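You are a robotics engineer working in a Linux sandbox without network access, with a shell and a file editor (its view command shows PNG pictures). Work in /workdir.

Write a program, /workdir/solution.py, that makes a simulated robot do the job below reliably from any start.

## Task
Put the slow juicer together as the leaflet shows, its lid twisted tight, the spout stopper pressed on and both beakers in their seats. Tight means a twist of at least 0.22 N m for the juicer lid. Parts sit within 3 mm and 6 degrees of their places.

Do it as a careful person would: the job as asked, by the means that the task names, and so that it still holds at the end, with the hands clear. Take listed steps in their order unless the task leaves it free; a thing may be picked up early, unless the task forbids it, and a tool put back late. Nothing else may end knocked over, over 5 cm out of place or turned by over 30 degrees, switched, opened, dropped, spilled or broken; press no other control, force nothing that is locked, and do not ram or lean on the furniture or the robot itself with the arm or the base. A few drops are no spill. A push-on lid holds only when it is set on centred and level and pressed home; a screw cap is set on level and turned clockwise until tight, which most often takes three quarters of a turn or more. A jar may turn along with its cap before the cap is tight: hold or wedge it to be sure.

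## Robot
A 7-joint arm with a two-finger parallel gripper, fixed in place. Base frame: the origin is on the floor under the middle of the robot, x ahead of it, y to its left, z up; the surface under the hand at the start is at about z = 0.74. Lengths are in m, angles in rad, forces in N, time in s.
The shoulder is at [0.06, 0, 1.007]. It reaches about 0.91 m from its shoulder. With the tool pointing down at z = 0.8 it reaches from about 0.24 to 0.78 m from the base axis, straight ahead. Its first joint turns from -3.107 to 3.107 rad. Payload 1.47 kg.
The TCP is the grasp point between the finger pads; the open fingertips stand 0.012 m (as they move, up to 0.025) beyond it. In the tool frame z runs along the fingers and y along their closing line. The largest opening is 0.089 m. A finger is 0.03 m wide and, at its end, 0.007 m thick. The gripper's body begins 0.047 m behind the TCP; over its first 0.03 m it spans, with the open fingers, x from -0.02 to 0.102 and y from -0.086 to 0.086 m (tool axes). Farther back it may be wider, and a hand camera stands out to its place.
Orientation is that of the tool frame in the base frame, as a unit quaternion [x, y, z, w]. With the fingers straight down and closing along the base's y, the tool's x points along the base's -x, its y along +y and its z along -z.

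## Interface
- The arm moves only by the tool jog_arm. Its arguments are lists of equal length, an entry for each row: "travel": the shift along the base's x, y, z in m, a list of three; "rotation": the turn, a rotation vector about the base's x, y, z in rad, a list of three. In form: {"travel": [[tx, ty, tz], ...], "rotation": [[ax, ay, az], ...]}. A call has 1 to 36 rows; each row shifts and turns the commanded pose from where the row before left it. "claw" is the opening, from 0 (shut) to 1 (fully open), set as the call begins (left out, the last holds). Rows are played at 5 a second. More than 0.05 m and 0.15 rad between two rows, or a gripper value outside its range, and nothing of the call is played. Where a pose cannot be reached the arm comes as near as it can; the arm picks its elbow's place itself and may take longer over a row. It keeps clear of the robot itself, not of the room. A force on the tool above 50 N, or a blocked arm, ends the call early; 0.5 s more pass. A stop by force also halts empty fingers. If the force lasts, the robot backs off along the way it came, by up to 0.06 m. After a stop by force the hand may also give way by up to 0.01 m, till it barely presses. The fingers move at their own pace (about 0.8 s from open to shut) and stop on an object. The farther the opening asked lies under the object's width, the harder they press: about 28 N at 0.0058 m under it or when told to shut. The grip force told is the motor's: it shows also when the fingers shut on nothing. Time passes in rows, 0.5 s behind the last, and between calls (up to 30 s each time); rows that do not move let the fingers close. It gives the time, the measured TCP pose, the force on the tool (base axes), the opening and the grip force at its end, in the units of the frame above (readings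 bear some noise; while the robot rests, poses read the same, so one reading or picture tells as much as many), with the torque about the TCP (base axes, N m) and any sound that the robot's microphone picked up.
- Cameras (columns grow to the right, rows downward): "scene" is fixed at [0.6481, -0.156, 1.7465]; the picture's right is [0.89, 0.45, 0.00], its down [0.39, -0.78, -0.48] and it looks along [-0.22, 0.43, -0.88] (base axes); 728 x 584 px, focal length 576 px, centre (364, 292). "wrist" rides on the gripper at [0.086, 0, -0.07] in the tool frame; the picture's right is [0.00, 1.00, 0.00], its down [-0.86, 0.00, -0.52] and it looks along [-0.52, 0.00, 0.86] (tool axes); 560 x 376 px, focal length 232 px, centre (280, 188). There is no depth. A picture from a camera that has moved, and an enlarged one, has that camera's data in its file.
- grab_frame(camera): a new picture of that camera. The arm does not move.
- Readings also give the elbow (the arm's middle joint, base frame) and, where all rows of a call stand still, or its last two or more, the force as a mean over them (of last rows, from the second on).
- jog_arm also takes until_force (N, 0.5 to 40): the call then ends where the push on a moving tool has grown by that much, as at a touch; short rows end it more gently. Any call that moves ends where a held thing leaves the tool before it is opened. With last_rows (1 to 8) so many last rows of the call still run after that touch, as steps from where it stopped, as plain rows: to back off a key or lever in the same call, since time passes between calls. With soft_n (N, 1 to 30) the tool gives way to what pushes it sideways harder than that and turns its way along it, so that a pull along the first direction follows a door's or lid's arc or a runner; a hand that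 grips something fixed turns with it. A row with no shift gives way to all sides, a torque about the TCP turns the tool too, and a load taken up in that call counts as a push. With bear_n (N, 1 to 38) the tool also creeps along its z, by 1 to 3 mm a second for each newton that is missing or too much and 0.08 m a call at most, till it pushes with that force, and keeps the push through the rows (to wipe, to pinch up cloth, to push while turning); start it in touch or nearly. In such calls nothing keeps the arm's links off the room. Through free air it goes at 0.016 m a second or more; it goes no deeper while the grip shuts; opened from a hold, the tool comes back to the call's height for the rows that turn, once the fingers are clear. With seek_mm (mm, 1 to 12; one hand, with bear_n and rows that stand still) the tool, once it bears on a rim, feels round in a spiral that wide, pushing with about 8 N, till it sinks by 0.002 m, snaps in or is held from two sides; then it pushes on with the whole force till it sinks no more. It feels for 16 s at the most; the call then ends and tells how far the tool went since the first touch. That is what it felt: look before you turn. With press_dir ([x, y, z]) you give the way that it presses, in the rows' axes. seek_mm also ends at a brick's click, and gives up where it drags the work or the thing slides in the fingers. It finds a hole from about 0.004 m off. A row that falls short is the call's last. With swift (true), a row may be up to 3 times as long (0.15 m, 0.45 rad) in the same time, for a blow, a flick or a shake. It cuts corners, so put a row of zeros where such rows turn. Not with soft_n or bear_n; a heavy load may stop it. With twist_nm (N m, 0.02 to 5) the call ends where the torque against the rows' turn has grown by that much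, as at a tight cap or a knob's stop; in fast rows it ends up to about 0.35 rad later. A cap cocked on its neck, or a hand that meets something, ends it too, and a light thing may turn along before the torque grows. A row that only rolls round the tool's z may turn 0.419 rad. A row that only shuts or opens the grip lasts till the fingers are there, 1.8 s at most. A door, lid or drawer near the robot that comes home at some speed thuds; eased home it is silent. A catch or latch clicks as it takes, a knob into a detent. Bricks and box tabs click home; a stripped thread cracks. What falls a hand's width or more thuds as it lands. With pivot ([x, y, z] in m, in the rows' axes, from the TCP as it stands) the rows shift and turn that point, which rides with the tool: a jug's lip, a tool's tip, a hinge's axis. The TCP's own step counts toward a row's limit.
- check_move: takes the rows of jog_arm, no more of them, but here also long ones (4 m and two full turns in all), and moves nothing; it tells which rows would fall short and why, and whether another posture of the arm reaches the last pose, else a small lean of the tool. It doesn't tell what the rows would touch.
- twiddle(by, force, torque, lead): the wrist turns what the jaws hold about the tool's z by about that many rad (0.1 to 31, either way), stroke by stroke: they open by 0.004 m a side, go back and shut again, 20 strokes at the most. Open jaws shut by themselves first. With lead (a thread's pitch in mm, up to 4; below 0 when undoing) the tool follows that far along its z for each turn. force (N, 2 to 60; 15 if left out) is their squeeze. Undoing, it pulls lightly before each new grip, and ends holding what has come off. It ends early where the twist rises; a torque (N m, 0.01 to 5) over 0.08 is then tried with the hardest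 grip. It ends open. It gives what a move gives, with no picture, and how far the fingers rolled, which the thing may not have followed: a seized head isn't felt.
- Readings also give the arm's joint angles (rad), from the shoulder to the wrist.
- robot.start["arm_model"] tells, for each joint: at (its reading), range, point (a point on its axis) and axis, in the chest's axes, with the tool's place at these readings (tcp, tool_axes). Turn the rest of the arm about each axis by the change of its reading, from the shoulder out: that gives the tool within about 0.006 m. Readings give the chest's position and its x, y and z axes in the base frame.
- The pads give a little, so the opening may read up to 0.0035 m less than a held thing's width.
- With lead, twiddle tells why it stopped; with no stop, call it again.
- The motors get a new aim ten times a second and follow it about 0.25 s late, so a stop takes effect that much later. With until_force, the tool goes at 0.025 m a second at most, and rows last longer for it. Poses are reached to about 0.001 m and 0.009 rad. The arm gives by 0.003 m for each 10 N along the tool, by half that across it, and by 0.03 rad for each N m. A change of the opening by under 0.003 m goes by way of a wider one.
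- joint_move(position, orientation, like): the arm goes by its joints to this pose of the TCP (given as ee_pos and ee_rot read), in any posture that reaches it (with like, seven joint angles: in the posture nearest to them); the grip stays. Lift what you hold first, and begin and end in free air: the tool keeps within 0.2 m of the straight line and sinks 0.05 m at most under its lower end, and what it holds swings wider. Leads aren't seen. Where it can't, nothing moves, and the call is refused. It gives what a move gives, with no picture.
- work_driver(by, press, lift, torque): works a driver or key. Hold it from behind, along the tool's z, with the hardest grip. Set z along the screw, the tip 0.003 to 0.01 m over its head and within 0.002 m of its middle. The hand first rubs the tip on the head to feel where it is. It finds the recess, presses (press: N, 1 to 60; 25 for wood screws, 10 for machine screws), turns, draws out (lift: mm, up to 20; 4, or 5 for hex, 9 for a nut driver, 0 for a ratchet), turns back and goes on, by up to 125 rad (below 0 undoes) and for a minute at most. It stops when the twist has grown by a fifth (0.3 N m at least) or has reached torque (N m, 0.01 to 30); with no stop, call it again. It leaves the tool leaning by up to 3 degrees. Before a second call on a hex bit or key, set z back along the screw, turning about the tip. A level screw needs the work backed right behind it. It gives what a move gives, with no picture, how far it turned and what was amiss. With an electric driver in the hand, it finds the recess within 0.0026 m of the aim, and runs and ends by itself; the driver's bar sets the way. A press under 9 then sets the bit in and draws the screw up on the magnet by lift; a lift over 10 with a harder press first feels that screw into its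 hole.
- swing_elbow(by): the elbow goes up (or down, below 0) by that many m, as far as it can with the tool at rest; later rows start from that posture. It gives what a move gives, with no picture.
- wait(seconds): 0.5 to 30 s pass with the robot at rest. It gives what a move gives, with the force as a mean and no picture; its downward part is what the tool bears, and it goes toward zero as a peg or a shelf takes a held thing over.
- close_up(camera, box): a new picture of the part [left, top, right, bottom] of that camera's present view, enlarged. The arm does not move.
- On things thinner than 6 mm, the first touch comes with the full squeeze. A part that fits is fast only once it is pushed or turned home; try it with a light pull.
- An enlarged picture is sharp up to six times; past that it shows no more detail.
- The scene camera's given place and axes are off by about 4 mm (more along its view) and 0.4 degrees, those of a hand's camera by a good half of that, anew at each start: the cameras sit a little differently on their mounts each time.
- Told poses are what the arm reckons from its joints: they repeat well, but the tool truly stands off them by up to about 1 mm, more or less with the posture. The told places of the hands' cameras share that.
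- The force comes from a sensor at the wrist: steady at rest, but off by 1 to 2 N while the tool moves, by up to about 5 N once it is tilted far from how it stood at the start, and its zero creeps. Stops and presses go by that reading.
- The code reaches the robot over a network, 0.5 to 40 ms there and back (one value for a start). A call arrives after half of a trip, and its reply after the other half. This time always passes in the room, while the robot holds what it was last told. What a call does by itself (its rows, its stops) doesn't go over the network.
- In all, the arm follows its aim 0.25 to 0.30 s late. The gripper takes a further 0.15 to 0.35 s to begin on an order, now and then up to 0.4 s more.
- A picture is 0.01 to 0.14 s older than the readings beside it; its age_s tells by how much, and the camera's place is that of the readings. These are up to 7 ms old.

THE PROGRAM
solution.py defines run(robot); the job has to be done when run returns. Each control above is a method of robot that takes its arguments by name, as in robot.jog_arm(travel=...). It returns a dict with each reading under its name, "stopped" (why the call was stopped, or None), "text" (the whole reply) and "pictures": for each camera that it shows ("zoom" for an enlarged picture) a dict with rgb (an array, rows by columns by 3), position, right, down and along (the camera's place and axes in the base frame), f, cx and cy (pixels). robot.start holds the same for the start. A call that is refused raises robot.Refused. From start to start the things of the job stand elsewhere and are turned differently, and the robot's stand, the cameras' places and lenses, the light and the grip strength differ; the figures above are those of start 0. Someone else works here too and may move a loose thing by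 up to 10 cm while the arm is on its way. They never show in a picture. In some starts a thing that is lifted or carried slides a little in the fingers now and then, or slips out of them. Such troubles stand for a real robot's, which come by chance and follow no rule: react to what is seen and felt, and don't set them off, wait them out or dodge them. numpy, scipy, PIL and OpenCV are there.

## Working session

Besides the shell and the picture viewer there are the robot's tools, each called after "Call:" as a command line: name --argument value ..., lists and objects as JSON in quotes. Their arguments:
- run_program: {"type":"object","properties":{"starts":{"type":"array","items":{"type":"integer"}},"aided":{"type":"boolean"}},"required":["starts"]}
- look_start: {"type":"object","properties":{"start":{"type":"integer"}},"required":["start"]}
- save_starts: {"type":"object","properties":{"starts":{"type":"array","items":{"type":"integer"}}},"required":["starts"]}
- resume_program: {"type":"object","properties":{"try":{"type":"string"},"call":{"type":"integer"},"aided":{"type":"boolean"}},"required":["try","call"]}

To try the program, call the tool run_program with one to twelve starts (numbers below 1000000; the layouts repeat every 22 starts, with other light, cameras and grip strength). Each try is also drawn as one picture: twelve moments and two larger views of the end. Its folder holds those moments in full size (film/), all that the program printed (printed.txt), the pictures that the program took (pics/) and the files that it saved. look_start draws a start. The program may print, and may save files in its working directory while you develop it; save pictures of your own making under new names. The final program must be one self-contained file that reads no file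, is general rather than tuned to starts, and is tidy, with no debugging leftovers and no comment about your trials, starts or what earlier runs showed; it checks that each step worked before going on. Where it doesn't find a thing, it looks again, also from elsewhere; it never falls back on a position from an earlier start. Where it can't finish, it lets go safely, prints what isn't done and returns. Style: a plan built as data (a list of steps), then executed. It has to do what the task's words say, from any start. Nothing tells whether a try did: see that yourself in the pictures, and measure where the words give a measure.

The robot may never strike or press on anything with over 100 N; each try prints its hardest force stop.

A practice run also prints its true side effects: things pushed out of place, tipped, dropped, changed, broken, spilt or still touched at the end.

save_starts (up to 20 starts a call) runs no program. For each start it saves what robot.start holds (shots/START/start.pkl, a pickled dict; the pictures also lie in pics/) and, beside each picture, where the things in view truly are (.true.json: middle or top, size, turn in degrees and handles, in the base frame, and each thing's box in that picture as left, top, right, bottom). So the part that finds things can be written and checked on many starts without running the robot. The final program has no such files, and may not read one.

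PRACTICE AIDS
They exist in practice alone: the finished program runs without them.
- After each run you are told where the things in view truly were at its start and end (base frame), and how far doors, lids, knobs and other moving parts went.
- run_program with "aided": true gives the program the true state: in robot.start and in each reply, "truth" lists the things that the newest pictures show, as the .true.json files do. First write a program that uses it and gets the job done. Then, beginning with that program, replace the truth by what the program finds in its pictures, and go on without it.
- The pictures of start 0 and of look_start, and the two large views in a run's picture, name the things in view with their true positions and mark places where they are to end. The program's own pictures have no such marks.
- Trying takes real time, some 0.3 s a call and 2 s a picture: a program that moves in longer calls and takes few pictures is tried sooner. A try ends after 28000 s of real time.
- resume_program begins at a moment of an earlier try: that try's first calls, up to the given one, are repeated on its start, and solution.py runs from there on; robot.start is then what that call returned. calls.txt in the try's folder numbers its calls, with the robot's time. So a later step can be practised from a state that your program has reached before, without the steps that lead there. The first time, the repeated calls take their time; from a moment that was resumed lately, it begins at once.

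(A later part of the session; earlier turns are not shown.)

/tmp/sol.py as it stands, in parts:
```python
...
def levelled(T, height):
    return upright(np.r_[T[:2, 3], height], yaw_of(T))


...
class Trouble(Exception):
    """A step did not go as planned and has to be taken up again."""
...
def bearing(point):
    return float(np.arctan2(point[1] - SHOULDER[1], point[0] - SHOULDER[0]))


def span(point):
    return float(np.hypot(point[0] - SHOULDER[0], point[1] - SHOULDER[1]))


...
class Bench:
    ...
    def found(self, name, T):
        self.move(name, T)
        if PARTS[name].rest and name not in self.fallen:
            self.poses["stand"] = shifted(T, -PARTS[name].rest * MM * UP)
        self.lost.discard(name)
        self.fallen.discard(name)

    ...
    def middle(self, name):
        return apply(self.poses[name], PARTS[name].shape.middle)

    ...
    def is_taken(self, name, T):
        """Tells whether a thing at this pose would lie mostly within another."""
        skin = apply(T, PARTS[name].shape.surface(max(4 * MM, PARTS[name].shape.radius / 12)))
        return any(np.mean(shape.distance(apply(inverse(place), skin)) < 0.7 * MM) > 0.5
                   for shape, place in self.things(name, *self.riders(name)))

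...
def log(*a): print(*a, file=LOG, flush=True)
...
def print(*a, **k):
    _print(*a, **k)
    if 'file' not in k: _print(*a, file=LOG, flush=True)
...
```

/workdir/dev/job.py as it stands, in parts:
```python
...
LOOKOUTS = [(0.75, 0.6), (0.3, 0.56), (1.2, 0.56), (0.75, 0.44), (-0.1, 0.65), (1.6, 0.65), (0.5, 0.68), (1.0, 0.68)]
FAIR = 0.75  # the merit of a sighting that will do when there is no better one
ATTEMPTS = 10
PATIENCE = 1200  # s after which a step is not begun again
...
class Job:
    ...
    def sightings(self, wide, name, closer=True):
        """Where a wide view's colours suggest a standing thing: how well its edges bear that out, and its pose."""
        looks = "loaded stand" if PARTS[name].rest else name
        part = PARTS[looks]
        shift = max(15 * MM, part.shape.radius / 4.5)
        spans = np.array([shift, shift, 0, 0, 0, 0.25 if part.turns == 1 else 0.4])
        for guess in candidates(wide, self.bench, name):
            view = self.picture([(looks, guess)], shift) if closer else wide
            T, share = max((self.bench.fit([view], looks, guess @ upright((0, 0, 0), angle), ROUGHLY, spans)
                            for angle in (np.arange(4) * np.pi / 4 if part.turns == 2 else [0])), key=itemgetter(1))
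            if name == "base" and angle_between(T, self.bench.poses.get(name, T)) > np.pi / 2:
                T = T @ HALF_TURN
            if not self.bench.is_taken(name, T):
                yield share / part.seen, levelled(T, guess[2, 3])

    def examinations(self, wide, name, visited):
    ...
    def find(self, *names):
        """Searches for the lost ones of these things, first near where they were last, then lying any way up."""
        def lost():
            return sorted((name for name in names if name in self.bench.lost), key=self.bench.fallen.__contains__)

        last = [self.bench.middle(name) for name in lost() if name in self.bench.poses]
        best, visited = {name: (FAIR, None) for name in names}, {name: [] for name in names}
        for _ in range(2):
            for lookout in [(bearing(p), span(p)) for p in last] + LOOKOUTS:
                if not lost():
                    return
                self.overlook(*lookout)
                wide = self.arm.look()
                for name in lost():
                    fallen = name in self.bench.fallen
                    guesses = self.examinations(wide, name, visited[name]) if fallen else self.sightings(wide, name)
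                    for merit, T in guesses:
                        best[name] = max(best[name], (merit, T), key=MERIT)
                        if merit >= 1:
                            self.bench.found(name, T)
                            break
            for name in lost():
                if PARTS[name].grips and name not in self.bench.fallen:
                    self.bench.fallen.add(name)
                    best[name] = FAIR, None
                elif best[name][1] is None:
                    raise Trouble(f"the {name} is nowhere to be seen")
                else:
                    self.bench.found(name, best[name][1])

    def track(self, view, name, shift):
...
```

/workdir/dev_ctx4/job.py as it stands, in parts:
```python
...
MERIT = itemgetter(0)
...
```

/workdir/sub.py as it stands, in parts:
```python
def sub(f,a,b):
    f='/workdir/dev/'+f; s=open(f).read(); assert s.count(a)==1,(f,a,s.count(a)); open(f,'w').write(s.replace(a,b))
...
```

```bash
cd /workdir; cat dev/hunt.py
```

```text
# ---------------------------------------------------------------- looking for things by their colour

# Brightness, red over green and blue over green (logarithms) beside the table's own, and how much each varies.
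COLOURS = {
    "table": ((0, 0, 0), (0.17, 0.028, 0.022)),
    "floor": ((-0.05, 0.33, -0.35), (0.25, 0.06, 0.07)),
    "teal": ((-0.33, 0, -0.09), (0.2, 0.045, 0.04)),
    "black": ((-1.1, 0.06, -0.03), (0.35, 0.09, 0.08)),
    "green": ((-0.4, -0.26, -0.6), (0.4, 0.12, 0.22)),
    "yellow": ((-0.1, 0.27, -0.95), (0.4, 0.1, 0.35)),
    "red": ((-0.35, 0.9, -0.08), (0.4, 0.25, 0.1)),
    "orange": ((-0.15, 0.7, -0.65), (0.3, 0.15, 0.2)),
    "brown": ((-0.6, 0.46, -0.35), (0.3, 0.1, 0.1)),
    "cream": ((0.25, 0.18, -0.25), (0.35, 0.05, 0.07)),
    "paper": ((0.2, 0.16, -0.16), (0.35, 0.04, 0.04)),
}
MERIT = itemgetter(0)
COMPASS = np.array(arc(1, 0, 337.5, 15))


@lru_cache(3)
def colour_maps(view):
    """For each colour, how well every pixel agrees with it. The table is the bluest large surface in view."""
    logs = np.log(cv2.GaussianBlur(view.rgb, (0, 0), 0.7) + 6)
    marks = np.dstack([logs.mean(2), logs[..., 0] - logs[..., 1], logs[..., 2] - logs[..., 1]])
    blueness = cv2.blur(marks[..., 2] - marks[..., 1], (5, 5))
    blue = np.float32(blueness > np.percentile(blueness, 92) - 0.08)[..., None]
    marks -= np.median(marks[blue[..., 0] > 0], 0)
    marks -= cv2.blur(marks * blue, (121, 121)) / (cv2.blur(blue, (121, 121))[..., None] + 0.02)
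    agree = {name: (1 + np.sum(((marks - np.float32(mean)) / np.float32(spread)) ** 2, 2) / 6) ** -4
             for name, (mean, spread) in COLOURS.items()}
    maps = {name: np.float32(a / (a + agree["floor"] + agree["table"] * (name != "table") + 0.03))
            for name, a in agree.items()}
    paper = cv2.blur(maps["paper"], (15, 15))
    ink = (cv2.blur(marks[..., 0], (7, 7)) - marks[..., 0] > 0.05) & (maps["table"] < 0.2)
    maps["print"] = np.minimum(cv2.blur(np.float32(ink), (15, 15)) / 0.08, 1) * (paper > 0.5)
    return maps


def table_edge(view):
    """The corners of the table top, as far as the view shows it."""
    blue = cv2.morphologyEx(np.uint8(colour_maps(view)["table"] > 0.6), cv2.MORPH_OPEN, np.ones((9, 9)))
    outline = max(cv2.findContours(blue, cv2.RETR_EXTERNAL, cv2.CHAIN_APPROX_SIMPLE)[0], key=cv2.contourArea)
    pixels = cv2.convexHull(outline)[:, 0]
    rays = np.c_[(pixels - view.centre) / view.f, np.ones(len(pixels))] @ view.camera[:3, :3].T
    return np.float32(view.eye + rays * (TABLE - view.eye[2]) / rays[:, 2:])[:, :2].copy()


def unexplained(view, bench, name):
    """The colour maps without the hand and the known things that share a colour with this one."""
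    maps, known = dict(colour_maps(view)), np.zeros(view.rgb.shape[:2], np.uint8)
    alike = [(PARTS[other].shape, T) for other, T in bench.poses.items()
             if other != name and other not in bench.lost and set(PARTS[other].colours) & set(PARTS[name].colours)]
    for shape, T in alike + view.hand:
        for solid in shape.solids:
            points = apply(T, solid.surface(5 * MM))
            points = points[(points - view.eye) @ view.camera[:3, 2] > 0.03]
            if len(points) > 2:
                cv2.fillConvexPoly(known, cv2.convexHull(np.int32(view.project(points))), 1)
    for colour in PARTS[name].colours:
        maps[colour] = np.where(cv2.dilate(known, np.ones((3, 3))), np.minimum(maps[colour], 0.2), maps[colour])
    return maps


def projected(view, poses, points):
    return view.project(points @ poses[:, :3, :3].transpose(0, 2, 1) + poses[:, None, :3, 3])


def filling(view, maps, part, poses):
    """How well the colours within the part's outline agree with the view, at each of these poses."""
    patches = (projected(view, poses, solid.surface(part.shape.radius / 4)) for solid in part.shape.solids)
    shares = [np.mean(sample(maps[colour], patch) * view.contains(patch), 1)
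              for colour, patch in zip(part.colours, patches)]
    return np.prod(shares, 0) ** (1 / len(shares))


def likeness(view, maps, part, poses, margin, aloft):
    """The like, less where its colours go on outside the outline or no table shows there."""
    outline = projected(view, poses, part.shape.surface(part.shape.radius / 4))
    round_it = np.take_along_axis(outline, (outline @ COMPASS.T).argmax(1)[..., None], 1)
    round_it = round_it + COMPASS * (2 + margin * view.scale(poses[:, :3, 3]))[:, None, None]
    alike = np.max([sample(maps[colour], round_it) for colour in part.colours], 0).mean(1)
    on_table = np.minimum(0.2 + aloft + 2 * sample(maps["table"], round_it).mean(1), 1)
    return filling(view, maps, part, poses) * (1 - alike) * on_table


def scores_of(view, maps, part, poses, margin, aloft):
    return np.concatenate([likeness(view, maps, part, chunk, margin, aloft)
                           for chunk in np.array_split(poses, len(poses) // 2000 + 1)])


def candidates(view, bench, name):
    """The poses for which the view's colours speak most: on the table, and on other things if the part has fallen."""
    part, fallen = PARTS[name], name in bench.fallen
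    maps = unexplained(view, bench, name) if fallen else colour_maps(view)
    step = max(3 * MM, part.shape.radius / (6 if fallen else 9))
    x, y = np.meshgrid(np.arange(-0.3, 1.0, step), np.arange(-0.3, 1.0, step))
    feet = np.c_[x.ravel(), y.ravel(), np.full(x.size, TABLE + (not fallen) * part.rest * MM)]
    if fallen:
        feet[:, 2] = bench.relief(5 * MM, "leaflet", *bench.riders(name))(feet)
    middles = feet + part.shape.middle[2] * UP
    pixels = view.project(middles).reshape(*x.shape, 2)
    size = int(part.shape.radius * view.f / (view.eye[2] - TABLE)) + 3
    keep = (view.contains(pixels) & (sample(cv2.blur(maps[part.colours[0]], (size, size)), pixels) > 0.1)).ravel()
    if not fallen:
        keep &= sample(cv2.blur(maps["table"], (4 * size, 4 * size)), pixels).ravel() > (0.1 if size > 30 else 0.25)
    keep[keep] = [bench.margin(foot) > -0.03 for foot in feet[keep]]
    for shape, T in view.hand + bench.things("stand", *bench.riders(name)):
        local = apply(inverse(T), middles[keep])
        keep[keep] = (shape.distance(local) > 0) & ~shape.hides(local, apply(inverse(T), view.eye), 0)
    attitudes = []
    for tilt in part.tilts if fallen else [0]:
        turns = 1 if tilt % 180 else part.turns
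        yaws = np.arange(0, 2 * np.pi / turns, max(1.5 * step, 8 * MM) / part.shape.radius) if turns < 24 else [0]
        attitudes += [upright((0, 0, 0), yaw) @ part.shape.lying(tilt) for yaw in yaws]
    poses = np.tile(attitudes, (keep.sum(), 1, 1))
    poses[:, :3, 3] += np.repeat(feet[keep], len(attitudes), 0)
    if name == "leaflet":
        poses = poses[np.sum(poses[:, :2, 1] * unit(poses[:, :2, 3]), 1) > 0.7]
    if not len(poses):
        return []
    scores = scores_of(view, maps, part, poses, step, aloft=0.45 * fallen)
    marks = poses[:, :2, 3] + poses[:, :2, :3] @ (part.shape.half if name == "leaflet" else part.shape.middle)
    remote = np.linalg.norm(marks - bench.middle(name)[:2], axis=1) if fallen and name in bench.poses else 0
    best = peaks(marks, scores - 0.5 * remote, min(part.shape.radius, 0.07), 12 if name == "leaflet" else 3)
    return [poses[i] for i in best if scores[i] > (0.3 if fallen else 0.42)]


def outlines(views, bench, name, middle, spread):
    """Poses near a point, any way up, whose outlines agree best with the colours in the views, if they agree at all."""
    part, dice = PARTS[name], np.random.default_rng(0)
    shape, maps = part.shape, [unexplained(view, bench, name) for view in views]
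    skin = shape.surface(shape.radius / 5) - shape.middle
    R = Rotation.random(12000, random_state=0).as_matrix()
    centres = middle + spread * dice.uniform(-1, 1, (len(R), 3))
    for noise, kept in ((0.25, 150), (0.12, 80), (0.06, 40), (0, 5)):
        centres[:, 2] = np.maximum(centres[:, 2], TABLE - (R[:, 2] @ skin.T).min(1))
        poses = np.tile(np.eye(4), (len(R), 1, 1))
        poses[:, :3, :3], poses[:, :3, 3] = R, centres - R @ shape.middle
        scores = np.mean([scores_of(view, m, part, poses, 3 * MM, aloft=1) for view, m in zip(views, maps)], 0)
        marks = np.c_[centres / shape.radius, R[:, :, 2], R[:, :, 0] * (part.turns < 24)]
        best = peaks(marks, scores, 0.35, kept)
        again = np.repeat(best, 4000 // kept)
        R = turn(noise * dice.normal(size=(len(again), 3))) @ R[again]
        centres = centres[again] + 0.6 * noise * shape.radius * dice.normal(size=(len(again), 3))
    return [poses[i] for i in best if scores[i] > 0.25]


def over_end(shape):
    return nudged(np.eye(4), np.r_[0, 0, 0, np.pi, 0, 0], pose(shape.middle))


def laid_down(shape, T, tilt):
    """T with its axis brought to this tilt and its lowest point on the table."""
    hinge = unit(np.cross(UP, T[:3, 2] + 1e-6))
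    T = nudged(T, np.r_[0, 0, 0, hinge * (tilt - lean_of(T))], pose(apply(T, shape.middle)))
    return shifted(T, (TABLE - shape.heights(T)[0]) * UP)


def any_pose(views, bench, name, middle, spread):
    """The pose near a point, any way up, that the views speak for most, after how well they bear it out."""
    part, shape = PARTS[name], PARTS[name].shape
    ends = np.eye(4), over_end(shape)

    def resting(T):
        return min(np.radians(part.tilts), key=lambda tilt: abs(tilt - lean_of(T)))

    def improved(T, spans, own=True):
        frame = T @ pose(shape.middle) if own else pose(apply(T, shape.middle))
        T, _ = bench.fit(views, name, T, ANY_WAY_UP, spans, frame)
        share = np.mean([refine([view], shape, T, T, ON_CARRIER / 2)[1] for view in views])
        colour = np.mean([filling(view, maps, part, T[None]) for view, maps in zip(views, colours)])
        merit = 0 if bench.is_taken(name, T) else min(share / (0.8 * part.seen), colour / 0.25)
        length = sum(len(view.trace(shape, T)[0]) for view in views)
        return (share - 0.35 * part.seen) * length * min(merit, 1), merit, T

    fits, freely = [], np.array([5 * MM, 5 * MM, 5 * MM, 0.12, 0.12, 0])
    colours = [colour_maps(view) for view in views]
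    hints = [T for T in bench.hollows(name) if np.linalg.norm((T[:3, 3] - middle)[:2]) < spread + 0.01]
    for T in (guess @ way for guess in outlines(views, bench, name, middle, spread) for way in ends):
        fits.append(improved(T, freely))
        if shape.heights(T)[0] < TABLE + 0.01:
            T = laid_down(shape, T, resting(T))
            fits.append(improved(T, np.array([7 * MM, 7 * MM, 3 * MM, 0, 0, 0.2]), own=False))
    fits += [improved(shifted(hint, rise * UP), 2.5 * freely) for hint in hints for rise in (0, 0.02, 0.04)]
    if not fits:
        return 0, None
    if part.turns == 1:
        T = max(fits, key=MERIT)[2]
        fits += [improved(T @ way @ upright((0, 0, 0), yaw), np.array([3 * MM, 3 * MM, 3 * MM, 0, 0, 0.2]))
                 for way in ends for yaw in np.arange(16) * np.pi / 8]
    fits.append(improved(max(fits, key=MERIT)[2] @ ends[1], np.array([3 * MM, 3 * MM, 12 * MM, 0.06, 0.06, 0])))
    _, merit, T = max(*fits, improved(max(fits, key=MERIT)[2], freely), key=MERIT)
    if part.reversible and T[2, 2] < 0:
        T = T @ ends[1]
    if not standing(T) and (part.turns == 24 or abs(T[2, 1]) < 0.15):
        T = T @ upright((0, 0, 0), np.arctan2(-T[2, 1], -T[2, 0]))
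    if shape.heights(T)[0] < TABLE + 3.5 * MM:
        T = laid_down(shape, T, resting(T) if abs(resting(T) - lean_of(T)) < 0.06 else lean_of(T))
    return merit, T
```

```bash
cd /workdir; cat tmp/sv.py; python tmp/sv.py 2>&1 | tail -40; cat dev/spy.py; cat dev/bench.py
```

```text
import glob,re,collections,numpy as np
exec(open('/workdir/tmp/h.py').read())
Tr=collections.defaultdict(list); Fa=collections.defaultdict(list); seen=set()
for f in sorted(glob.glob('runs/0[23][0-9]_start*/log.txt')):
    s=open(f).read(); m=re.search(r'== 3 survey.*?== 4',s,re.S); st=f.split('/')[1][9:]
    if not m or st in seen: continue
    seen.add(st)
    for x in re.finditer(r'fit\d+ ([a-z ]+) (\d\.\d+) d .*? at \[(.*?)\] \S+ err \[(.*?)\](.*)',m[0]):
        e=np.linalg.norm([float(v) for v in x[4].split()][:2]); n=x[1]; y=re.search(r'yaw (\S+)/(\S+)',x[5])
        bad=e>8 or (n=='bowl' and abs((float(y[1])-float(y[2])+180)%360-180)>8)
        (Fa if bad else Tr)[n].append((round(float(x[2])/PARTS[n].seen,2),st,round(e)))
print(len(seen))
for n in Tr: print(n,len(Tr[n]),'true low',[v[:2] for v in sorted(Tr[n])[:4]],'med',np.median([v[0] for v in Tr[n]]),'| false',len(Fa[n]),sorted(Fa[n])[-4:])
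56
pulp beaker 56 true low [(1.28, '51'), (1.3, '38'), (1.32, '16'), (1.32, '34')] med 1.43 | false 38 [(0.7, '23', 119), (0.7, '39', 171), (0.7, '67', 120), (0.72, '35', 269)]
juice beaker 56 true low [(1.36, '30'), (1.36, '56'), (1.4, '28'), (1.4, '34')] med 1.62 | false 32 [(0.45, '38', 148), (0.45, '44', 260), (0.45, '60', 18), (0.48, '50', 399)]
sieve 56 true low [(1.25, '69'), (1.29, '57'), (1.33, '47'), (1.33, '56')] med 1.45 | false 19 [(0.42, '46', 662), (0.45, '24', 657), (0.45, '68', 657), (0.55, '46', 659)]
bowl 55 true low [(1.46, '51'), (1.46, '54'), (1.49, '29'), (1.49, '30')] med 1.66 | false 5 [(0.74, '39', 206), (0.8, '58', 217), (0.83, '32', 244), (1.09, '20', 146)]
stopper 56 true low [(1.13, '67'), (1.15, '30'), (1.16, '34'), (1.25, '26')] med 1.37 | false 0 []
gate 14 true low [(0.77, '23'), (0.77, '26'), (0.8, '26'), (0.87, '15')] med 1.04 | false 26 [(0.82, '22', 15), (0.83, '22', 19), (1.12, '22', 365), (1.32, '22', 366)]
ring 57 true low [(0.95, '51'), (1.0, '29'), (1.02, '54'), (1.02, '85')] med 1.35 | false 0 []
cage 56 true low [(1.24, '51'), (1.29, '29'), (1.31, '30'), (1.31, '61')] med 1.45 | false 0 []
lid 58 true low [(0.42, '70'), (0.68, '41'), (1.26, '34'), (1.29, '85')] med 1.47 | false 44 [(0.71, '53', 239), (0.71, '75', 239), (0.79, '55', 212), (0.84, '77', 214)]
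pusher 55 true low [(1.18, '24'), (1.26, '30'), (1.28, '36'), (1.28, '70')] med 1.48 | false 30 [(0.6, '77', 185), (0.62, '39', 545), (0.64, '55', 192), (1.02, '55', 157)]
basket 56 true low [(1.14, '34'), (1.16, '61'), (1.16, '85'), (1.18, '20')] med 1.3 | false 19 [(0.44, '41', 235), (0.46, '63', 378), (0.48, '63', 232), (0.5, '34', 244)]
auger 57 true low [(1.0, '85'), (1.19, '24'), (1.19, '33'), (1.22, '34')] med 1.44 | false 1 [(0.53, '36', 372)]
hopper 56 true low [(1.25, '30'), (1.27, '61'), (1.31, '22'), (1.33, '66')] med 1.58 | false 3 [(0.15, '59', 45), (0.2, '15', 46), (0.44, '74', 440)]

import pickle, time, os, traceback
np.set_printoptions(precision=2, suppress=True, linewidth=200)
CAP = 3600; T0 = time.time(); LAST = {'n': 0, 'truth': {}, 'fit': 0}
LOG = open('log.txt', 'w')
def log(*a): print(*a, file=LOG, flush=True)
_print = print
def print(*a, **k):
    _print(*a, **k)
    if 'file' not in k: _print(*a, file=LOG, flush=True)
class Spy:
    def __init__(s, r): s.r = r; s.start = r.start; s.Refused = r.Refused
    def __getattr__(s, k):
        f = getattr(s.r, k)
        def g(**a):
            if time.time() - T0 > CAP: raise SystemError('real-time cap')
            r = f(**a); LAST['n'] += 1
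            if r.get('pictures') and 'truth' in r: LAST['truth'] = _truth(r)
            if k not in ('wait', 'close_up', 'grab_frame', 'check_move'):
                o = ' '.join(f'{x}={a[x]:.2f}' if isinstance(a[x], float) else f'{x}={a[x]}' for x in a if x not in ('travel', 'rotation', 'orientation', 'like', 'position'))
                extra = [l for l in r['text'].split('\n') if not l.startswith(('stops so far', 'hardest press', 't:', 'ee_', 'wrist_f', 'moment', 'finger_', 'joint', 'elbow', 'stopped', 'heard', 'chest', 'mean force')) and l.strip()]
                log(f"  #{LAST['n']} {k[:5]} t={r['t']} n={len(a.get('travel', []))} {o}", (np.array(r['ee_pos']) * 1e3).round(1).tolist(), 'F', r['wrist_force'], 'M', r['moment'], 'gap', round(r['finger_gap'] * 1e3, 1), r['finger_force'], 'q37', r['joint angles'][2], r['joint angles'][6], ('HEARD ' + str(r['heard'])) if r.get('heard') else '', 'STOP ' + r['stopped'][11:60] if r['stopped'] else '', ('XTRA ' + ' | '.join(extra)[:200]) if extra else '')
            return r
        return g
def _note(self, *a): log('   ', *[x * 1e3 if isinstance(x, np.ndarray) and abs(x).max() < 1.0 else round(x * 1e3, 2) if isinstance(x, float) else x for x in a])
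Job.note = _note
_fit = Bench.fit
def _spyfit(self, views, name, T, sigmas, spans=np.zeros(6), frame=None):
    t = time.time(); T2, share = _fit(self, views, name, T, sigmas, spans, frame); LAST['fit'] += 1
    fr = T if frame is None else frame; d = inverse(fr) @ T2 @ inverse(T) @ fr
    e = LAST['truth'].get(name); tr = ''
    f1 = lambda a: '[' + ' '.join(f'{x:.1f}' for x in a) + ']'
    if e: tr = f"err {f1((apply(T2, PARTS[name].shape.middle) - e['centre']) * 1e3)} tilt {e['tilt']}/{np.degrees(lean_of(T2)):.1f}" + (f" yaw {e['yaw']}/{np.degrees(yaw_of(T2)):.1f}" if PARTS[name].turns < 24 else '')
    log(f"  fit{LAST['fit']} {name} {share:.2f} d", f1(d[:3, 3] * 1e3), f1(np.degrees(rotvec(d[:3, :3]))), 'at', f1((T2[:3, 3] - TABLE * UP) * 1e3), f'{time.time()-t:.1f}s', tr)
    v = views[-1]
    im = np.ascontiguousarray(np.clip(255 * (v.rgb / np.percentile(v.rgb, 99.5)) ** 0.7, 0, 255).astype(np.uint8)[..., ::-1])
    p, _ = v.trace(PARTS[name].shape, T2)
    for u in v.project(apply(T2, p)): cv2.circle(im, (int(u[0] * 16), int(u[1] * 16)), 12, (255, 0, 255), -1, cv2.LINE_AA, 4)
    cv2.putText(im, f"{LAST['fit']} {name} {share:.2f}", (4, 16), 0, 0.5, (0, 255, 255), 1)
    cv2.imwrite(f"fit{LAST['fit']:03d}.jpg", im, [cv2.IMWRITE_JPEG_QUALITY, 88])
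    pickle.dump(dict(views=[dict(rgb=v.rgb.astype(np.uint8), told=v.told, camera=v.camera, f=v.f, centre=v.centre, gap=LAST.get('gap')) for v in views], name=name, T=T, T2=T2, share=share, sigmas=sigmas, spans=spans, frame=frame, poses=dict(self.poses), truth=LAST['truth']), open(f"fit{LAST['fit']:03d}.pkl", 'wb'))
    return T2, share
Bench.fit = _spyfit
_look = Arm.look
def _spylook(self, points=None):
    v = _look(self, points); LAST['gap'] = self.gap
    if points is None: pickle.dump(dict(views=[dict(rgb=v.rgb.astype(np.uint8), told=v.told, camera=v.camera, f=v.f, centre=v.centre, gap=self.gap)], truth=LAST['truth']), open(f"wide{LAST['n']:03d}.pkl", 'wb')); log(f"  wide{LAST['n']:03d}")
    return v
Arm.look = _spylook
def _pack(v): return dict(rgb=v.rgb.astype(np.uint8), told=v.told, camera=v.camera, f=v.f, centre=v.centre, gap=LAST.get('gap'))
_any = any_pose
def any_pose(views, bench, name, middle, spread):
    t = time.time(); Bench.fit = _fit
    try: merit, T = _any(views, bench, name, middle, spread)
    finally: Bench.fit = _spyfit
    LAST['fit'] += 1; e = LAST['truth'].get(name); tr = ''
    if T is None: log(f"  any{LAST['fit']:03d} {name} nothing at", (middle * 1e3).round())
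    else:
        if e: tr = f"err {((apply(T, PARTS[name].shape.middle) - e['centre']) * 1e3).round(1)} true tilt {e['tilt']}"
        log(f"  any{LAST['fit']:03d} {name} merit {merit:.2f} at {((apply(T, PARTS[name].shape.middle) - TABLE * UP) * 1e3).round()} tilt {np.degrees(lean_of(T)):.1f} {time.time() - t:.0f}s {tr}")
    pickle.dump(dict(views=[_pack(v) for v in views], name=name, middle=middle, spread=spread, T2=np.eye(4) if T is None else T, share=merit, bench=bench.__dict__, truth=LAST['truth']), open(f"any{LAST['fit']:03d}.pkl", 'wb'))
    return merit, T
def _bnote(self, name, share):
    if share > 0.06: log(f"    review {name} {share:.2f}")
Bench.note = _bnote
_overview = Arm.overview
def _spyoverview(self):
    v = _overview(self); cv2.imwrite(f"scene{LAST['n']:03d}.jpg", v.rgb[..., ::-1].astype(np.uint8), [cv2.IMWRITE_JPEG_QUALITY, 92]); return v
Arm.overview = _spyoverview

# ---------------------------------------------------------------- what is known of the table

ON_TABLE = np.array([10 * MM, 10 * MM, 0.5 * MM, 0, 0, 0.1])
ON_CARRIER = np.array([3 * MM, 3 * MM, 1 * MM, 0.003, 0.003, 0.02])
ROUGHLY = np.array([20 * MM, 20 * MM, 4 * MM, 0, 0, 0.2])
ANYHOW = np.array([10 * MM, 10 * MM, 10 * MM, 0.01, 0.01, 0.1])
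ANY_WAY_UP = np.array([10 * MM, 10 * MM, 10 * MM, 0.3, 0.3, 0.3])
IN_SEAT = np.array([0.6 * MM, 0.6 * MM, 3 * MM, 0.02, 0.02, 0.05])
NEAR_SEAT = np.array([5 * MM, 5 * MM, 5 * MM, 0.1, 0.1, 0.1])
SLID = np.array([0.2 * MM, 0.3 * MM, 3 * MM, 0.003, 0.004, 0.01])
SWUNG = np.array([0.7 * MM, 0.5 * MM, 3 * MM, 0.03, 0.03, 0.02])


class Bench:
    """The poses of the things, which of them is seated on which, which have to be looked for and which fell."""

    def __init__(self):
        self.poses = {}
        self.carriers = {}
        self.lost = set(WANTED)
        self.fallen = set()
        self.tried = {name: [] for name in PARTS}
        self.edge = None
        self.bare = 0

    def riders(self, name):
        return [n for rider, carrier in self.carriers.items() if carrier == name for n in (rider, *self.riders(rider))]

    def move(self, name, T):
        """Gives a thing a new pose; what is seated on it goes along."""
        for rider in self.riders(name):
            self.poses[rider] = T @ inverse(self.poses[name]) @ self.poses[rider]
        self.poses[name] = T

    def found(self, name, T):
        self.move(name, T)
        if PARTS[name].rest and name not in self.fallen:
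            self.poses["stand"] = shifted(T, -PARTS[name].rest * MM * UP)
        self.lost.discard(name)
        self.fallen.discard(name)

    def lose(self, name):
        """Notes that a thing is no longer where it was seen."""
        self.lost.add(name)
        if not standing(self.poses[name]) or self.poses[name][2, 3] > TABLE + 8 * MM:
            self.fallen.add(name)

    def fell(self, name, T):
        """Notes that a thing lies somewhere near T, any way up."""
        self.poses[name] = T
        self.carriers.pop(name, None)
        self.lost.add(name)
        self.fallen.add(name)

    def middle(self, name):
        return apply(self.poses[name], PARTS[name].shape.middle)

    def margin(self, point):
        """How far inside the table's edge a point lies."""
        return cv2.pointPolygonTest(self.edge, (float(point[0]), float(point[1])), True)

    def seat(self, step):
        carrier = self.poses[step.carrier]
        return upright(apply(carrier, np.array([step.seat[0], 0, step.seat[1]]) * MM), yaw_of(carrier))

    def home(self, name):
        """The seat of a part, if what carries it is in place."""
        step = seating(name)
        return self.seat(step) if step.carrier in ("base", *self.carriers) else None

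    def hollows(self, name):
        """What a part may have dropped into: its own seat, and the cups that stand on the table or the base."""
        cups = [self.poses[cup] for cup in CUPS if cup not in {name, *self.lost} and standing(self.poses[cup])
                and self.carriers.get(cup, "base") == "base"]
        return [T for T in (self.home(name), *cups) if T is not None]

    def is_home(self, name):
        home = nearest_turn(name, self.home(name), self.poses[name])
        return apart(home, self.poses[name]) < 2 * MM and angle_between(home, self.poses[name]) < 0.06

    def review(self, overview, *without):
        """Counts a loose thing as lost when the scene camera shows table in its place that it has not shown before."""
        table = cv2.blur(colour_maps(overview)["table"], (3, 3))
        for name in (set(self.poses) & set(WANTED)) - {*self.carriers, *without}:
            pixels = projected(overview, self.poses[name][None], PARTS[name].shape.surface(8 * MM))
            self.note(name, np.mean(sample(table - self.bare, pixels) > 0.5))
            if np.mean(sample(table - self.bare, pixels) > 0.5) > 0.15:
                self.lose(name)
        self.bare = np.maximum(self.bare, table)

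    def things(self, *without):
        return [(PARTS[name].shape, T) for name, T in self.poses.items() if name not in {*without, *self.lost}]

    def is_taken(self, name, T):
        """Tells whether a thing at this pose would lie mostly within another."""
        skin = apply(T, PARTS[name].shape.surface(max(4 * MM, PARTS[name].shape.radius / 12)))
        return any(np.mean(shape.distance(apply(inverse(place), skin)) < 0.7 * MM) > 0.5
                   for shape, place in self.things(name, *self.riders(name)))

    def top(self):
        """The height of the juicer as far as it is built."""
        return max(self.poses[n][2, 3] + PARTS[n].shape.height for n in ["base", *self.carriers])

    def rooms(self, points, radii, *without):
        """The room between these balls and each thing near them; less of it is needed over the table."""
        rooms = [0.05 if "table" in without else 2 * (points[:, 2] - radii - TABLE).min()]
        low, high = points.min(0) - 0.1, points.max(0) + 0.1
        for shape, T in self.things(*without):
            middle = apply(T, shape.middle)
            if np.linalg.norm(middle - np.clip(middle, low, high)) < shape.radius:
                local = apply(inverse(T), points)
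                near = np.all(np.abs(local - shape.middle) < shape.half + radii[:, None] + 0.04, 1)
                if near.any():
                    rooms.append((shape.distance(local[near]) - radii[near]).min())
        return np.array(rooms)

    def relief(self, margin, *without):
        """A function that gives the height of what stands within this margin of each point."""
        heights, cell = np.full((320, 320), TABLE, np.float32), 5 * MM

        def cells(points):
            return tuple(np.clip((points[:, :2] + 0.4) / cell, 0, 319).astype(int).T)

        for shape, T in self.things(*without):
            points = apply(T, shape.surface(cell))
            np.maximum.at(heights, cells(points), points[:, 2])
        heights = cv2.dilate(heights, cv2.getStructuringElement(cv2.MORPH_ELLIPSE, (2 * int(margin / cell) + 1,) * 2))
        return lambda points: heights[cells(points)]

    def fit(self, views, name, T, sigmas, spans=np.zeros(6), frame=None):
        """Where the views show a thing near T, and the share of its edges that they show there."""
        part = PARTS[name]
        if frame is None:
            frame = T if standing(T) else pose(apply(T, part.shape.middle))
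            sigmas, spans = (np.r_[v[:5], v[5] * (part.turns < 24 or not standing(T))] for v in (sigmas, spans))
        for view in views:
            view.blinds = self.things(name)
        kept = refine(views, part.shape, T, frame, sigmas)
        starts, step = search(views, part.shape, T, frame, spans) if np.any(spans) else ((), 0)
        others = [refine(views, part.shape, start, frame, sigmas, (2 * step, 1.2 * MM, 0.7 * MM)) for start in starts]
        return max([kept, *others], key=lambda fit: fit[1] + 0.02 * (fit is kept))
```

```bash
cd /workdir; cat dev/parts.py dev/plan.py; cat lg.sh c.sh build.sh
```

```text
# ---------------------------------------------------------------- the things (sizes in mm)

TABLE = 0.74


def arc(radius, start, end, count, centre=(0, 0)):
    return [(centre[0] + radius * np.cos(t), centre[1] + radius * np.sin(t))
            for t in np.radians(np.linspace(start, end, count + 1))]


def mirrored(corners):
    return [(x, -y) for x, y in corners[::-1]]


def tube(inner, outer, bottom, top, **look):
    return Turned([(inner, bottom), (outer, bottom), (outer, top), (inner, top)], **look)


def beaker(**look):
    return Shape(Turned([(0, 0), (31.7, 0), (36, 80), (33, 80), (29, 4), (0, 4)], **look))


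PLATE = arc(43, 0, 90, 4, (108.3, 20.4)) + arc(30.6, 90, 180, 4, (-120.7, 32.8))
COLLAR = arc(61.3, 13.7, 159.9, 8) + arc(53.7, 159.9, 13.7, 8)
BASE = Shape(tube(0, 61.2, 13, 115.5), Prism(PLATE + mirrored(PLATE), 3, 13), tube(0, 5.7, 115.5, 151),
             Prism(COLLAR, 115.5, 123.6), Prism(mirrored(COLLAR), 115.5, 123.6),
             tube(33.3, 36.6, 12.8, 13.1, x=106.3), tube(33.3, 36.6, 12.8, 13.1, x=-106.3),
             tube(0, 50, 0, 3, drawn=False))
PULP_BEAKER = beaker()
JUICE_BEAKER = beaker(clear=True)
SIEVE = Shape(tube(29.8, 36, 19.6, 20.6, drawn=False),
              Turned([(0, 0), (22.6, 0), (31, 18.6), (38, 18.6), (38, 21.2), (29.4, 21.2), (29.4, 31), (26.3, 31),
                      (26.3, 21), (18.3, 1.5), (0, 1.5)]))
BOWL = Shape(Turned([(0, 0), (52.6, 0), (53, 55), (49.7, 55), (49.2, 5.3), (0, 5.3)], clear=True),
             block(-83.8, -51.7, -16.6, 16.6, 0, 19.7), tube(6.8, 9.7, 5.3, 19),
             block(-89.8, -83.8, 13.6, 16.8, 0, 21.5), block(-89.8, -83.8, -16.8, -13.6, 0, 21.5),
             block(-93.7, -89.8, 9.3, 16.8, 0, 21.5), block(-93.7, -89.8, -16.8, -9.3, 0, 21.5),
             block(50, 97.8, -11.3, 11.3, 0, 15.8, clear=True), tube(0, 5.4, 15.8, 26, x=85.9))
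STOPPER = Shape(Turned([(0, 11), (7.3, 11), (7.3, 0), (10.4, 0), (10.4, 19), (9.2, 20), (0, 20)]),
                Turned([(9, 10.5), (10.4, 11), (9, 11.5)]))
GATE = Shape(block(-2, 2, -13, 13, 0, 36))
STAND = Shape(block(3, 20, -20, 20, 0, 13), block(-20, -3, -20, 20, 0, 13), block(-3, 3, -20, 20, 0, 4, drawn=False))
LOADED_STAND = Shape(*GATE.solids, *(Laid(solid, pose((0, 0, -4 * MM))) for solid in STAND.solids))
RING = Shape(tube(10.5, 16, 0, 12))
CAGE = Shape(tube(43, 47, 55, 66), tube(37.8, 47, 0, 6))
BASKET = Shape(tube(37.4, 40.7, 62.5, 82), Turned([(18, 0), (29.6, 0), (30.2, 4), (18, 4)]),
               Turned([(27, 2), (29.9, 2), (38.7, 64), (36, 64)]))
AUGER = Shape(Turned([(0, 52), (18, 52), (22.4, 58.4), (8.7, 66.3), (8.7, 82.9), (7.4, 84.2), (0, 84.2)]),
              Turned([(0, 0), (19.5, 0), (22, 56), (0, 56)]),
              Turned([(0, 5), (25, 5), (30, 49), (22.3, 53), (22.3, 58), (0, 58)], drawn=False))
LID = Shape(Turned([(0, 0), (57, 0), (57, 12), (53.5, 12), (53.5, 62.8), (20, 62.8), (20, 100), (16, 100),
                    (16, 59.5), (0, 59.5)], clear=True))
HOPPER = Shape(Turned([(20.3, 0), (24.2, 0), (24.2, 15), (45, 40), (42, 40), (21.5, 17.4), (15.7, 17.4),
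                       (15.7, 14.5), (20.3, 14.5)]))
PUSHER = Shape(Turned([(0, 0), (13, 0), (14.4, 1.5), (14.4, 45.4), (19, 45.4), (19, 48), (10.9, 48), (10.9, 84),
                       (9, 86), (0, 86)]))
LEAFLET = Shape(slab([(-95, 0), (-94, 0), (57, 263), (56, 264)], 212, drawn=False),
                slab([(-95, 0), (95, 0), (56.7, 264)], 212))

# ---------------------------------------------------------------- the plan

# A grip closes on a width, with the fingertips at one height of the part, which ends at the other. With a radius it
# pinches a wall there. The wall may slope outward; a slope of 180 degrees takes the part from its foot.
# spare: the room at each open finger. past: how far the pads may reach past the part's axis.
Grip = namedtuple("Grip", "width tip end radius slope spare past azimuths", defaults=(0, 0, 7, 31, (0,)))
# A hold closes along one axis of the part, round a point (x, z), from any side; the fingertips go past that point.
Hold = namedtuple("Hold", "axis x z past")
# seen: the share of its edges that a picture has to show. grips: how it is taken as it stands, the surest way first.
# righting, holds: how it is taken once it has fallen over.
# tilts: how it can be put down on the table, the handiest way first. turns: how many ways round it fits its seat.
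# rest: how high it stands over the table in its stand. reversible: both of its ends are alike.
Part = namedtuple("Part", "shape colours seen grips righting holds tilts turns rest reversible",
                  defaults=((), (), (), (0,), 24, 0, False))
# seat: the part's place on its carrier (x, z). entry: how far over that it first meets other parts.
Step = namedtuple("Step", "action part carrier seat entry", defaults=(None, None, None))

BOWL_WALL = [side + angle for angle in range(-75, 76, 15) for side in (0, 180)]
BEAKER_GRIPS = ([Grip(71, 45, 80)],
                [Grip(71, 48, 80), Grip(66, 28, 0, slope=180)],
                [Hold("y", 0, 42, 10), Hold("z", 22, 40, 8)], (0, 87, 180))
PARTS = {
    "base": Part(BASE, ["cream", "black"], 0.42, turns=1),
    "leaflet": Part(LEAFLET, ["print"], 0.7, turns=1),
    "stand": Part(STAND, ["paper"], 0.5, turns=2),
    "loaded stand": Part(LOADED_STAND, ["yellow"], 0.45, turns=2),
    "pulp beaker": Part(PULP_BEAKER, ["black"], 0.6, *BEAKER_GRIPS),
    "juice beaker": Part(JUICE_BEAKER, ["teal"], 0.42, *BEAKER_GRIPS),
    "sieve": Part(SIEVE, ["green"], 0.55, [Grip(58.8, 22.7, 31)],
                  [Grip(76, 29, 12, slope=180, spare=6)],
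                  [Hold("y", 0, 20, 10), Hold("z", 18, 15, 8)], (0, 50, 60, 72, 180)),
    "bowl": Part(BOWL, ["teal", "black"], 0.35, [Grip(5.8, 27, 55, radius=50, azimuths=BOWL_WALL)],
                 [], [Hold("y", -75, 10, 8), Hold("y", 80, 8, 8)], (0, 35, 50, 180), turns=1),
    "stopper": Part(STOPPER, ["orange"], 0.55, [Grip(20.8, 5, 19, spare=6)],
                    [Grip(20.8, 2, 20, past=8.4), Grip(20.8, 18, 0, slope=180, past=8.4)],
                    [Hold("y", 0, 10, 7), Hold("z", 0, 10, 7)], (0, 90, 180)),
    "gate": Part(GATE, ["yellow"], 0.6, [Grip(26, 21.5, 36, spare=6), Grip(4, 22, 36, azimuths=(90,))],
                 [Grip(26, 10, 36, spare=5, past=0.9), Grip(4, 20, 36, past=11, azimuths=(90,))],
                 [Hold("y", 0, 18, 1), Hold("z", 0, 18, 1)], (0, 90), turns=2, rest=4, reversible=True),
    "ring": Part(RING, ["red"], 0.55, [Grip(32, 4.5, 12, spare=3.5), Grip(32, 6, 12, spare=2.5)],
                 [Grip(32, 1.5, 12, past=14)],
                 [Hold("y", 0, 8, 4), Hold("y", 10, 8, 4), Hold("z", 8, 6, 6)], (0, 90), reversible=True),
    "cage": Part(CAGE, ["green", "green"], 0.42, [Grip(6.8, 53, 66, radius=43.6, spare=5)],
                 [Grip(6.8, 47, 66, radius=43.6), Grip(10.5, 15, 0, radius=41.8, slope=180)],
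                 [Hold("z", 40, 33, 8)], (0, 90, 180)),
    "basket": Part(BASKET, ["black", "black"], 0.5, [Grip(81.4, 68.5, 82)],
                   [Grip(81.4, 58, 82), Grip(66, 25, 0, slope=180)],
                   [Hold("y", 0, 44, 10), Hold("z", 26, 41, 8)], (0, 80, 180)),
    "auger": Part(AUGER, ["brown", "brown"], 0.36, [Grip(17.2, 69.5, 83)],
                  [Grip(17.2, 67.5, 83)], [Hold("y", 0, 83, 7)], (0, 84)),
    "lid": Part(LID, ["teal"], 0.38, [Grip(40, 68, 100)],
                [Grip(40, 68, 100), Grip(6.7, 24, 0, radius=53.6, slope=180)],
                [Hold("y", 0, 82, 10)], (0, 94, 132, 180)),
    "hopper": Part(HOPPER, ["cream"], 0.55, [Grip(5, 25, 40, radius=29.6, slope=41, spare=5)],
                   [Grip(48.4, 13, 0, slope=180)], [Hold("y", 0, -1, 10)], (0, 63, 75, 180)),
    "pusher": Part(PUSHER, ["black"], 0.5, [Grip(21.8, 62, 85, spare=5)],
                   [Grip(21.8, 56, 85, past=20), Grip(28.8, 28, 0, slope=180, past=14)],
                   [Hold("y", 0, 26, 8), Hold("y", 0, 68, 7)], (0, 84, 180)),
}
CUPS = ("pulp beaker", "juice beaker", "sieve", "bowl", "cage", "basket", "hopper")

PLAN = [
    Step("limber up", "the arm"),
    Step("spot", "leaflet"),
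    Step("measure", "base"),
    Step("survey", "the table"),
    Step("set in", "pulp beaker", "base", (-106.3, 13), 3),
    Step("set in", "juice beaker", "base", (106.3, 13), 3),
    Step("set in", "sieve", "juice beaker", (0, 62), 18),
    Step("set in", "bowl", "base", (0, 115), 36),
    Step("press on", "stopper", "bowl", (85.9, 15.8), 11),
    Step("set in", "gate", "bowl", (-86.8, 4), 18),
    Step("set in", "ring", "bowl", (0, 5.3), 50),
    Step("set in", "cage", "bowl", (0, 5.3), 50),
    Step("set in", "basket", "bowl", (0, 5.3), 66),
    Step("set in", "auger", "basket", (0, 14), 68),
    Step("set in", "lid", "bowl", (0, 51.5), 52),
    Step("tighten", "lid", "bowl", (0, 47.4)),
    Step("set in", "hopper", "lid", (0, 85.5), 15),
    Step("set in", "pusher", "hopper", (0, -27.3), 68),
    Step("stand clear", "of the juicer"),
]
WANTED = [name for name in PARTS if any(step.part == name for step in PLAN)]


def seating(name):
    """The step that brings a part to its seat."""
    return next(step for step in PLAN if step.part == name)
#!/bin/bash
# lg.sh run_start (e.g. 15_7) [from-pattern] [count] [width]: compact log
f=/workdir/runs/$(printf %03d ${1%_*})_start${1#*_}/log.txt
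if [ -n "$2" ]; then grep -A${3:-30} -m1 -- "$2" $f | cut -c1-${4:-210}; else grep -E "^[^ ]|fit|STOP|XTRA|HEARD|^    |wide" $f | cut -c1-150; fi
#!/bin/bash
# filter: compact log lines
grep -vE "^  wide|^--" | sed -E 's/jog_a //; s/ M \[[^]]*\]//; s/q37 [-0-9.]+ [-0-9.]+//; s/the force on the tool changed.*/touch/; s/ [0-9.]+s err/ err/; s/press_dir=\[0, 0, -1\] //; s/,//g; s/ +/ /g' | cut -c1-${1:-140}
#!/bin/bash
# usage: build.sh            -> final build ;  build.sh dev [RESUME_STATE|-] [LASTSTEP] -> logging build
cd /workdir/dev; python -c "print('\n\n\n'.join(open(f+'.py').read().strip() for f in 'head geom vision parts plan arm bench hunt ways job'.split()))" > /tmp/sol.py
if [ "$1" = dev ]; then cat spy.py aid.py >> /tmp/sol.py; r=None; [ -n "$2" ] && [ "$2" != - ] && r="'$(realpath /workdir/$2)'"; echo "RESUME = $r; LASTSTEP = ${3:-99}" >> /tmp/sol.py
else sed -i '/self\.note(/d' /tmp/sol.py; fi
cp /tmp/sol.py /workdir/solution.py; python /workdir/lint.py; wc -l /workdir/solution.py
```

```bash
cd /workdir; cat > tmp/anys.py <<'E'
import glob,re,numpy as np
T=[];F=[]
for f in sorted(glob.glob('runs/0[23][0-9]_start*/log.txt')):
    for x in re.finditer(r'any\d+ ([a-z ]+) merit (\S+) at .*? tilt (\S+) \S+ err \[(.*?)\] true tilt (\S+)',open(f).read()):
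        e=np.linalg.norm([float(v) for v in x[4].split()]); (T if e<6 else F).append((float(x[2]),x[1],f[5:16],round(e)))
print(len(T),sorted(T)[:22]); print(len(F),sorted(F)[-14:])
E
python tmp/anys.py
```

```text
270 [(0.66, 'bowl', '022_start31', 6), (0.69, 'bowl', '022_start31', 3), (0.69, 'bowl', '022_start31', 4), (0.73, 'bowl', '022_start33', 4), (0.73, 'sieve', '024_start46', 4), (0.74, 'pulp beaker', '022_start33', 5), (0.9, 'bowl', '022_start33', 4), (0.93, 'bowl', '022_start33', 4), (0.95, 'bowl', '022_start33', 4), (0.95, 'stopper', '022_start44', 4), (0.96, 'pulp beaker', '022_start33', 2), (0.99, 'bowl', '022_start33', 4), (1.05, 'stopper', '022_start29', 3), (1.06, 'gate', '028_start71', 2), (1.13, 'auger', '022_start29', 3), (1.19, 'auger', '022_start29', 4), (1.2, 'basket', '025_start54', 2), (1.2, 'sieve', '024_start50', 1), (1.21, 'sieve', '024_start50', 1), (1.25, 'auger', '022_start29', 5), (1.26, 'bowl', '022_start33', 3), (1.27, 'bowl', '022_start31', 2)]
524 [(1.05, 'hopper', '022_start44', 655), (1.05, 'hopper', '022_start44', 684), (1.05, 'hopper', '022_start44', 686), (1.06, 'hopper', '022_start44', 683), (1.06, 'hopper', '022_start44', 683), (1.07, 'hopper', '022_start30', 1512), (1.07, 'hopper', '022_start44', 411), (1.1, 'auger', '022_start29', 13), (1.12, 'auger', '022_start29', 10), (1.12, 'gate', '025_start56', 13), (1.15, 'auger', '022_start29', 13), (1.28, 'hopper', '022_start44', 270), (1.3, 'hopper', '022_start44', 613), (1.45, 'gate', '022_start44', 16)]
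```

```bash
cd /workdir; cp -r dev dev_ctx11; cat > tmp/e.py <<'E'
from sub import *
sub('job.py','''FAIR = 0.75  # the merit of a sighting that will do when there is no better one
''','''SURE, GOOD, FAIR = 1.2, 1.0, 0.75  # the merit of a sighting that counts at once, after further looks, or at last
''')
sub('job.py','''        last = [self.bench.middle(name) for name in lost() if name in self.bench.poses]
        best, visited = {name: (FAIR, None) for name in names}, {name: [] for name in names}
        for _ in range(2):
            for lookout in [(bearing(p), span(p)) for p in last] + LOOKOUTS:
''','''        def accept(name, bar):
            merit, T = max((s for s in seen[name] if not self.bench.is_taken(name, s[1])), key=MERIT, default=(0, None))
            if merit >= bar:
                self.bench.found(name, T)
            return merit >= bar

        last = [self.bench.middle(name) for name in lost() if name in self.bench.poses]
        seen, visited = {name: [] for name in names}, {name: [] for name in names}
        for _ in range(2):
            for looks, lookout in enumerate([(bearing(p), span(p)) for p in last] + LOOKOUTS):
''')
sub('job.py','''                        best[name] = max(best[name], (merit, T), key=MERIT)
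                        if merit >= 1:
                            self.bench.found(name, T)
                            break
''','''                        seen[name].append((merit, T))
                        if merit >= SURE:
                            break
                    accept(name, np.interp(looks, (0, 4), (SURE, GOOD)))
''')
sub('job.py','''                    best[name] = FAIR, None
                elif best[name][1] is None:
                    raise Trouble(f"the {name} is nowhere to be seen")
                else:
                    self.bench.found(name, best[name][1])
''','''                    seen[name].clear()
                elif not accept(name, FAIR):
                    raise Trouble(f"the {name} is nowhere to be seen")
''')
sub('job.py','''            if not self.bench.is_taken(name, T):
                yield share / part.seen, levelled(T, guess[2, 3])
''','''            if not self.bench.is_taken(name, T):
                yield share / part.seen, levelled(T, guess[2, 3])
''')
E
PYTHONPATH=. python tmp/e.py; cat dev/aid.py; ./build.sh dev - 5
```

```text
TRUE = {'juicer base':'base','juice beaker':'juice beaker','pulp beaker':'pulp beaker','juice sieve':'sieve','juicer bowl':'bowl','pulp gate':'gate','sealing ring':'ring','wiper cage':'cage','strainer basket':'basket','juicer auger':'auger','feed hopper':'hopper','food pusher':'pusher','spout stopper':'stopper','juicer lid':'lid','small drying stand':'stand','slow juicer leaflet':'leaflet'}
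def _truth(reply):
    t = reply.get('truth') or []
    t = t['things'] if isinstance(t, dict) else t
    return {TRUE[e['name']]: e for e in t if e['name'] in TRUE}
_carry = carry_out
def carry_out(job, step, errors):
    k = PLAN.index(step)
    if RESUME and 'done' not in LAST:
        st = pickle.load(open(RESUME, 'rb'))
        if k < st['step']: return True
        LAST['done'] = 1; LAST['n'] += st['n']; job.arm.correction = st['corr']; job.bench.__dict__.update(st['bench'])
    if k > LASTSTEP: return True
    log('==', k, step.action, step.part, 'call', LAST['n'], job.arm.reading['t'], round(time.time()-T0))
    pickle.dump(dict(step=k, n=LAST['n'], corr=job.arm.correction, bench=job.bench.__dict__), open(f'state{k}.pkl', 'wb'))
    return _carry(job, step, errors)
_run = run
def run(robot):
    robot = Spy(robot)
    if RESUME:
        robot.start = {**robot.wait(seconds=0.5), 'pictures': robot.grab_frame(camera='wrist')['pictures']}
    try: _run(robot)
    except SystemError: print('CAP')
    except Exception: traceback.print_exc(file=__import__('sys').stdout)
    print('real', round(time.time()-T0))
2141 /workdir/solution.py
```

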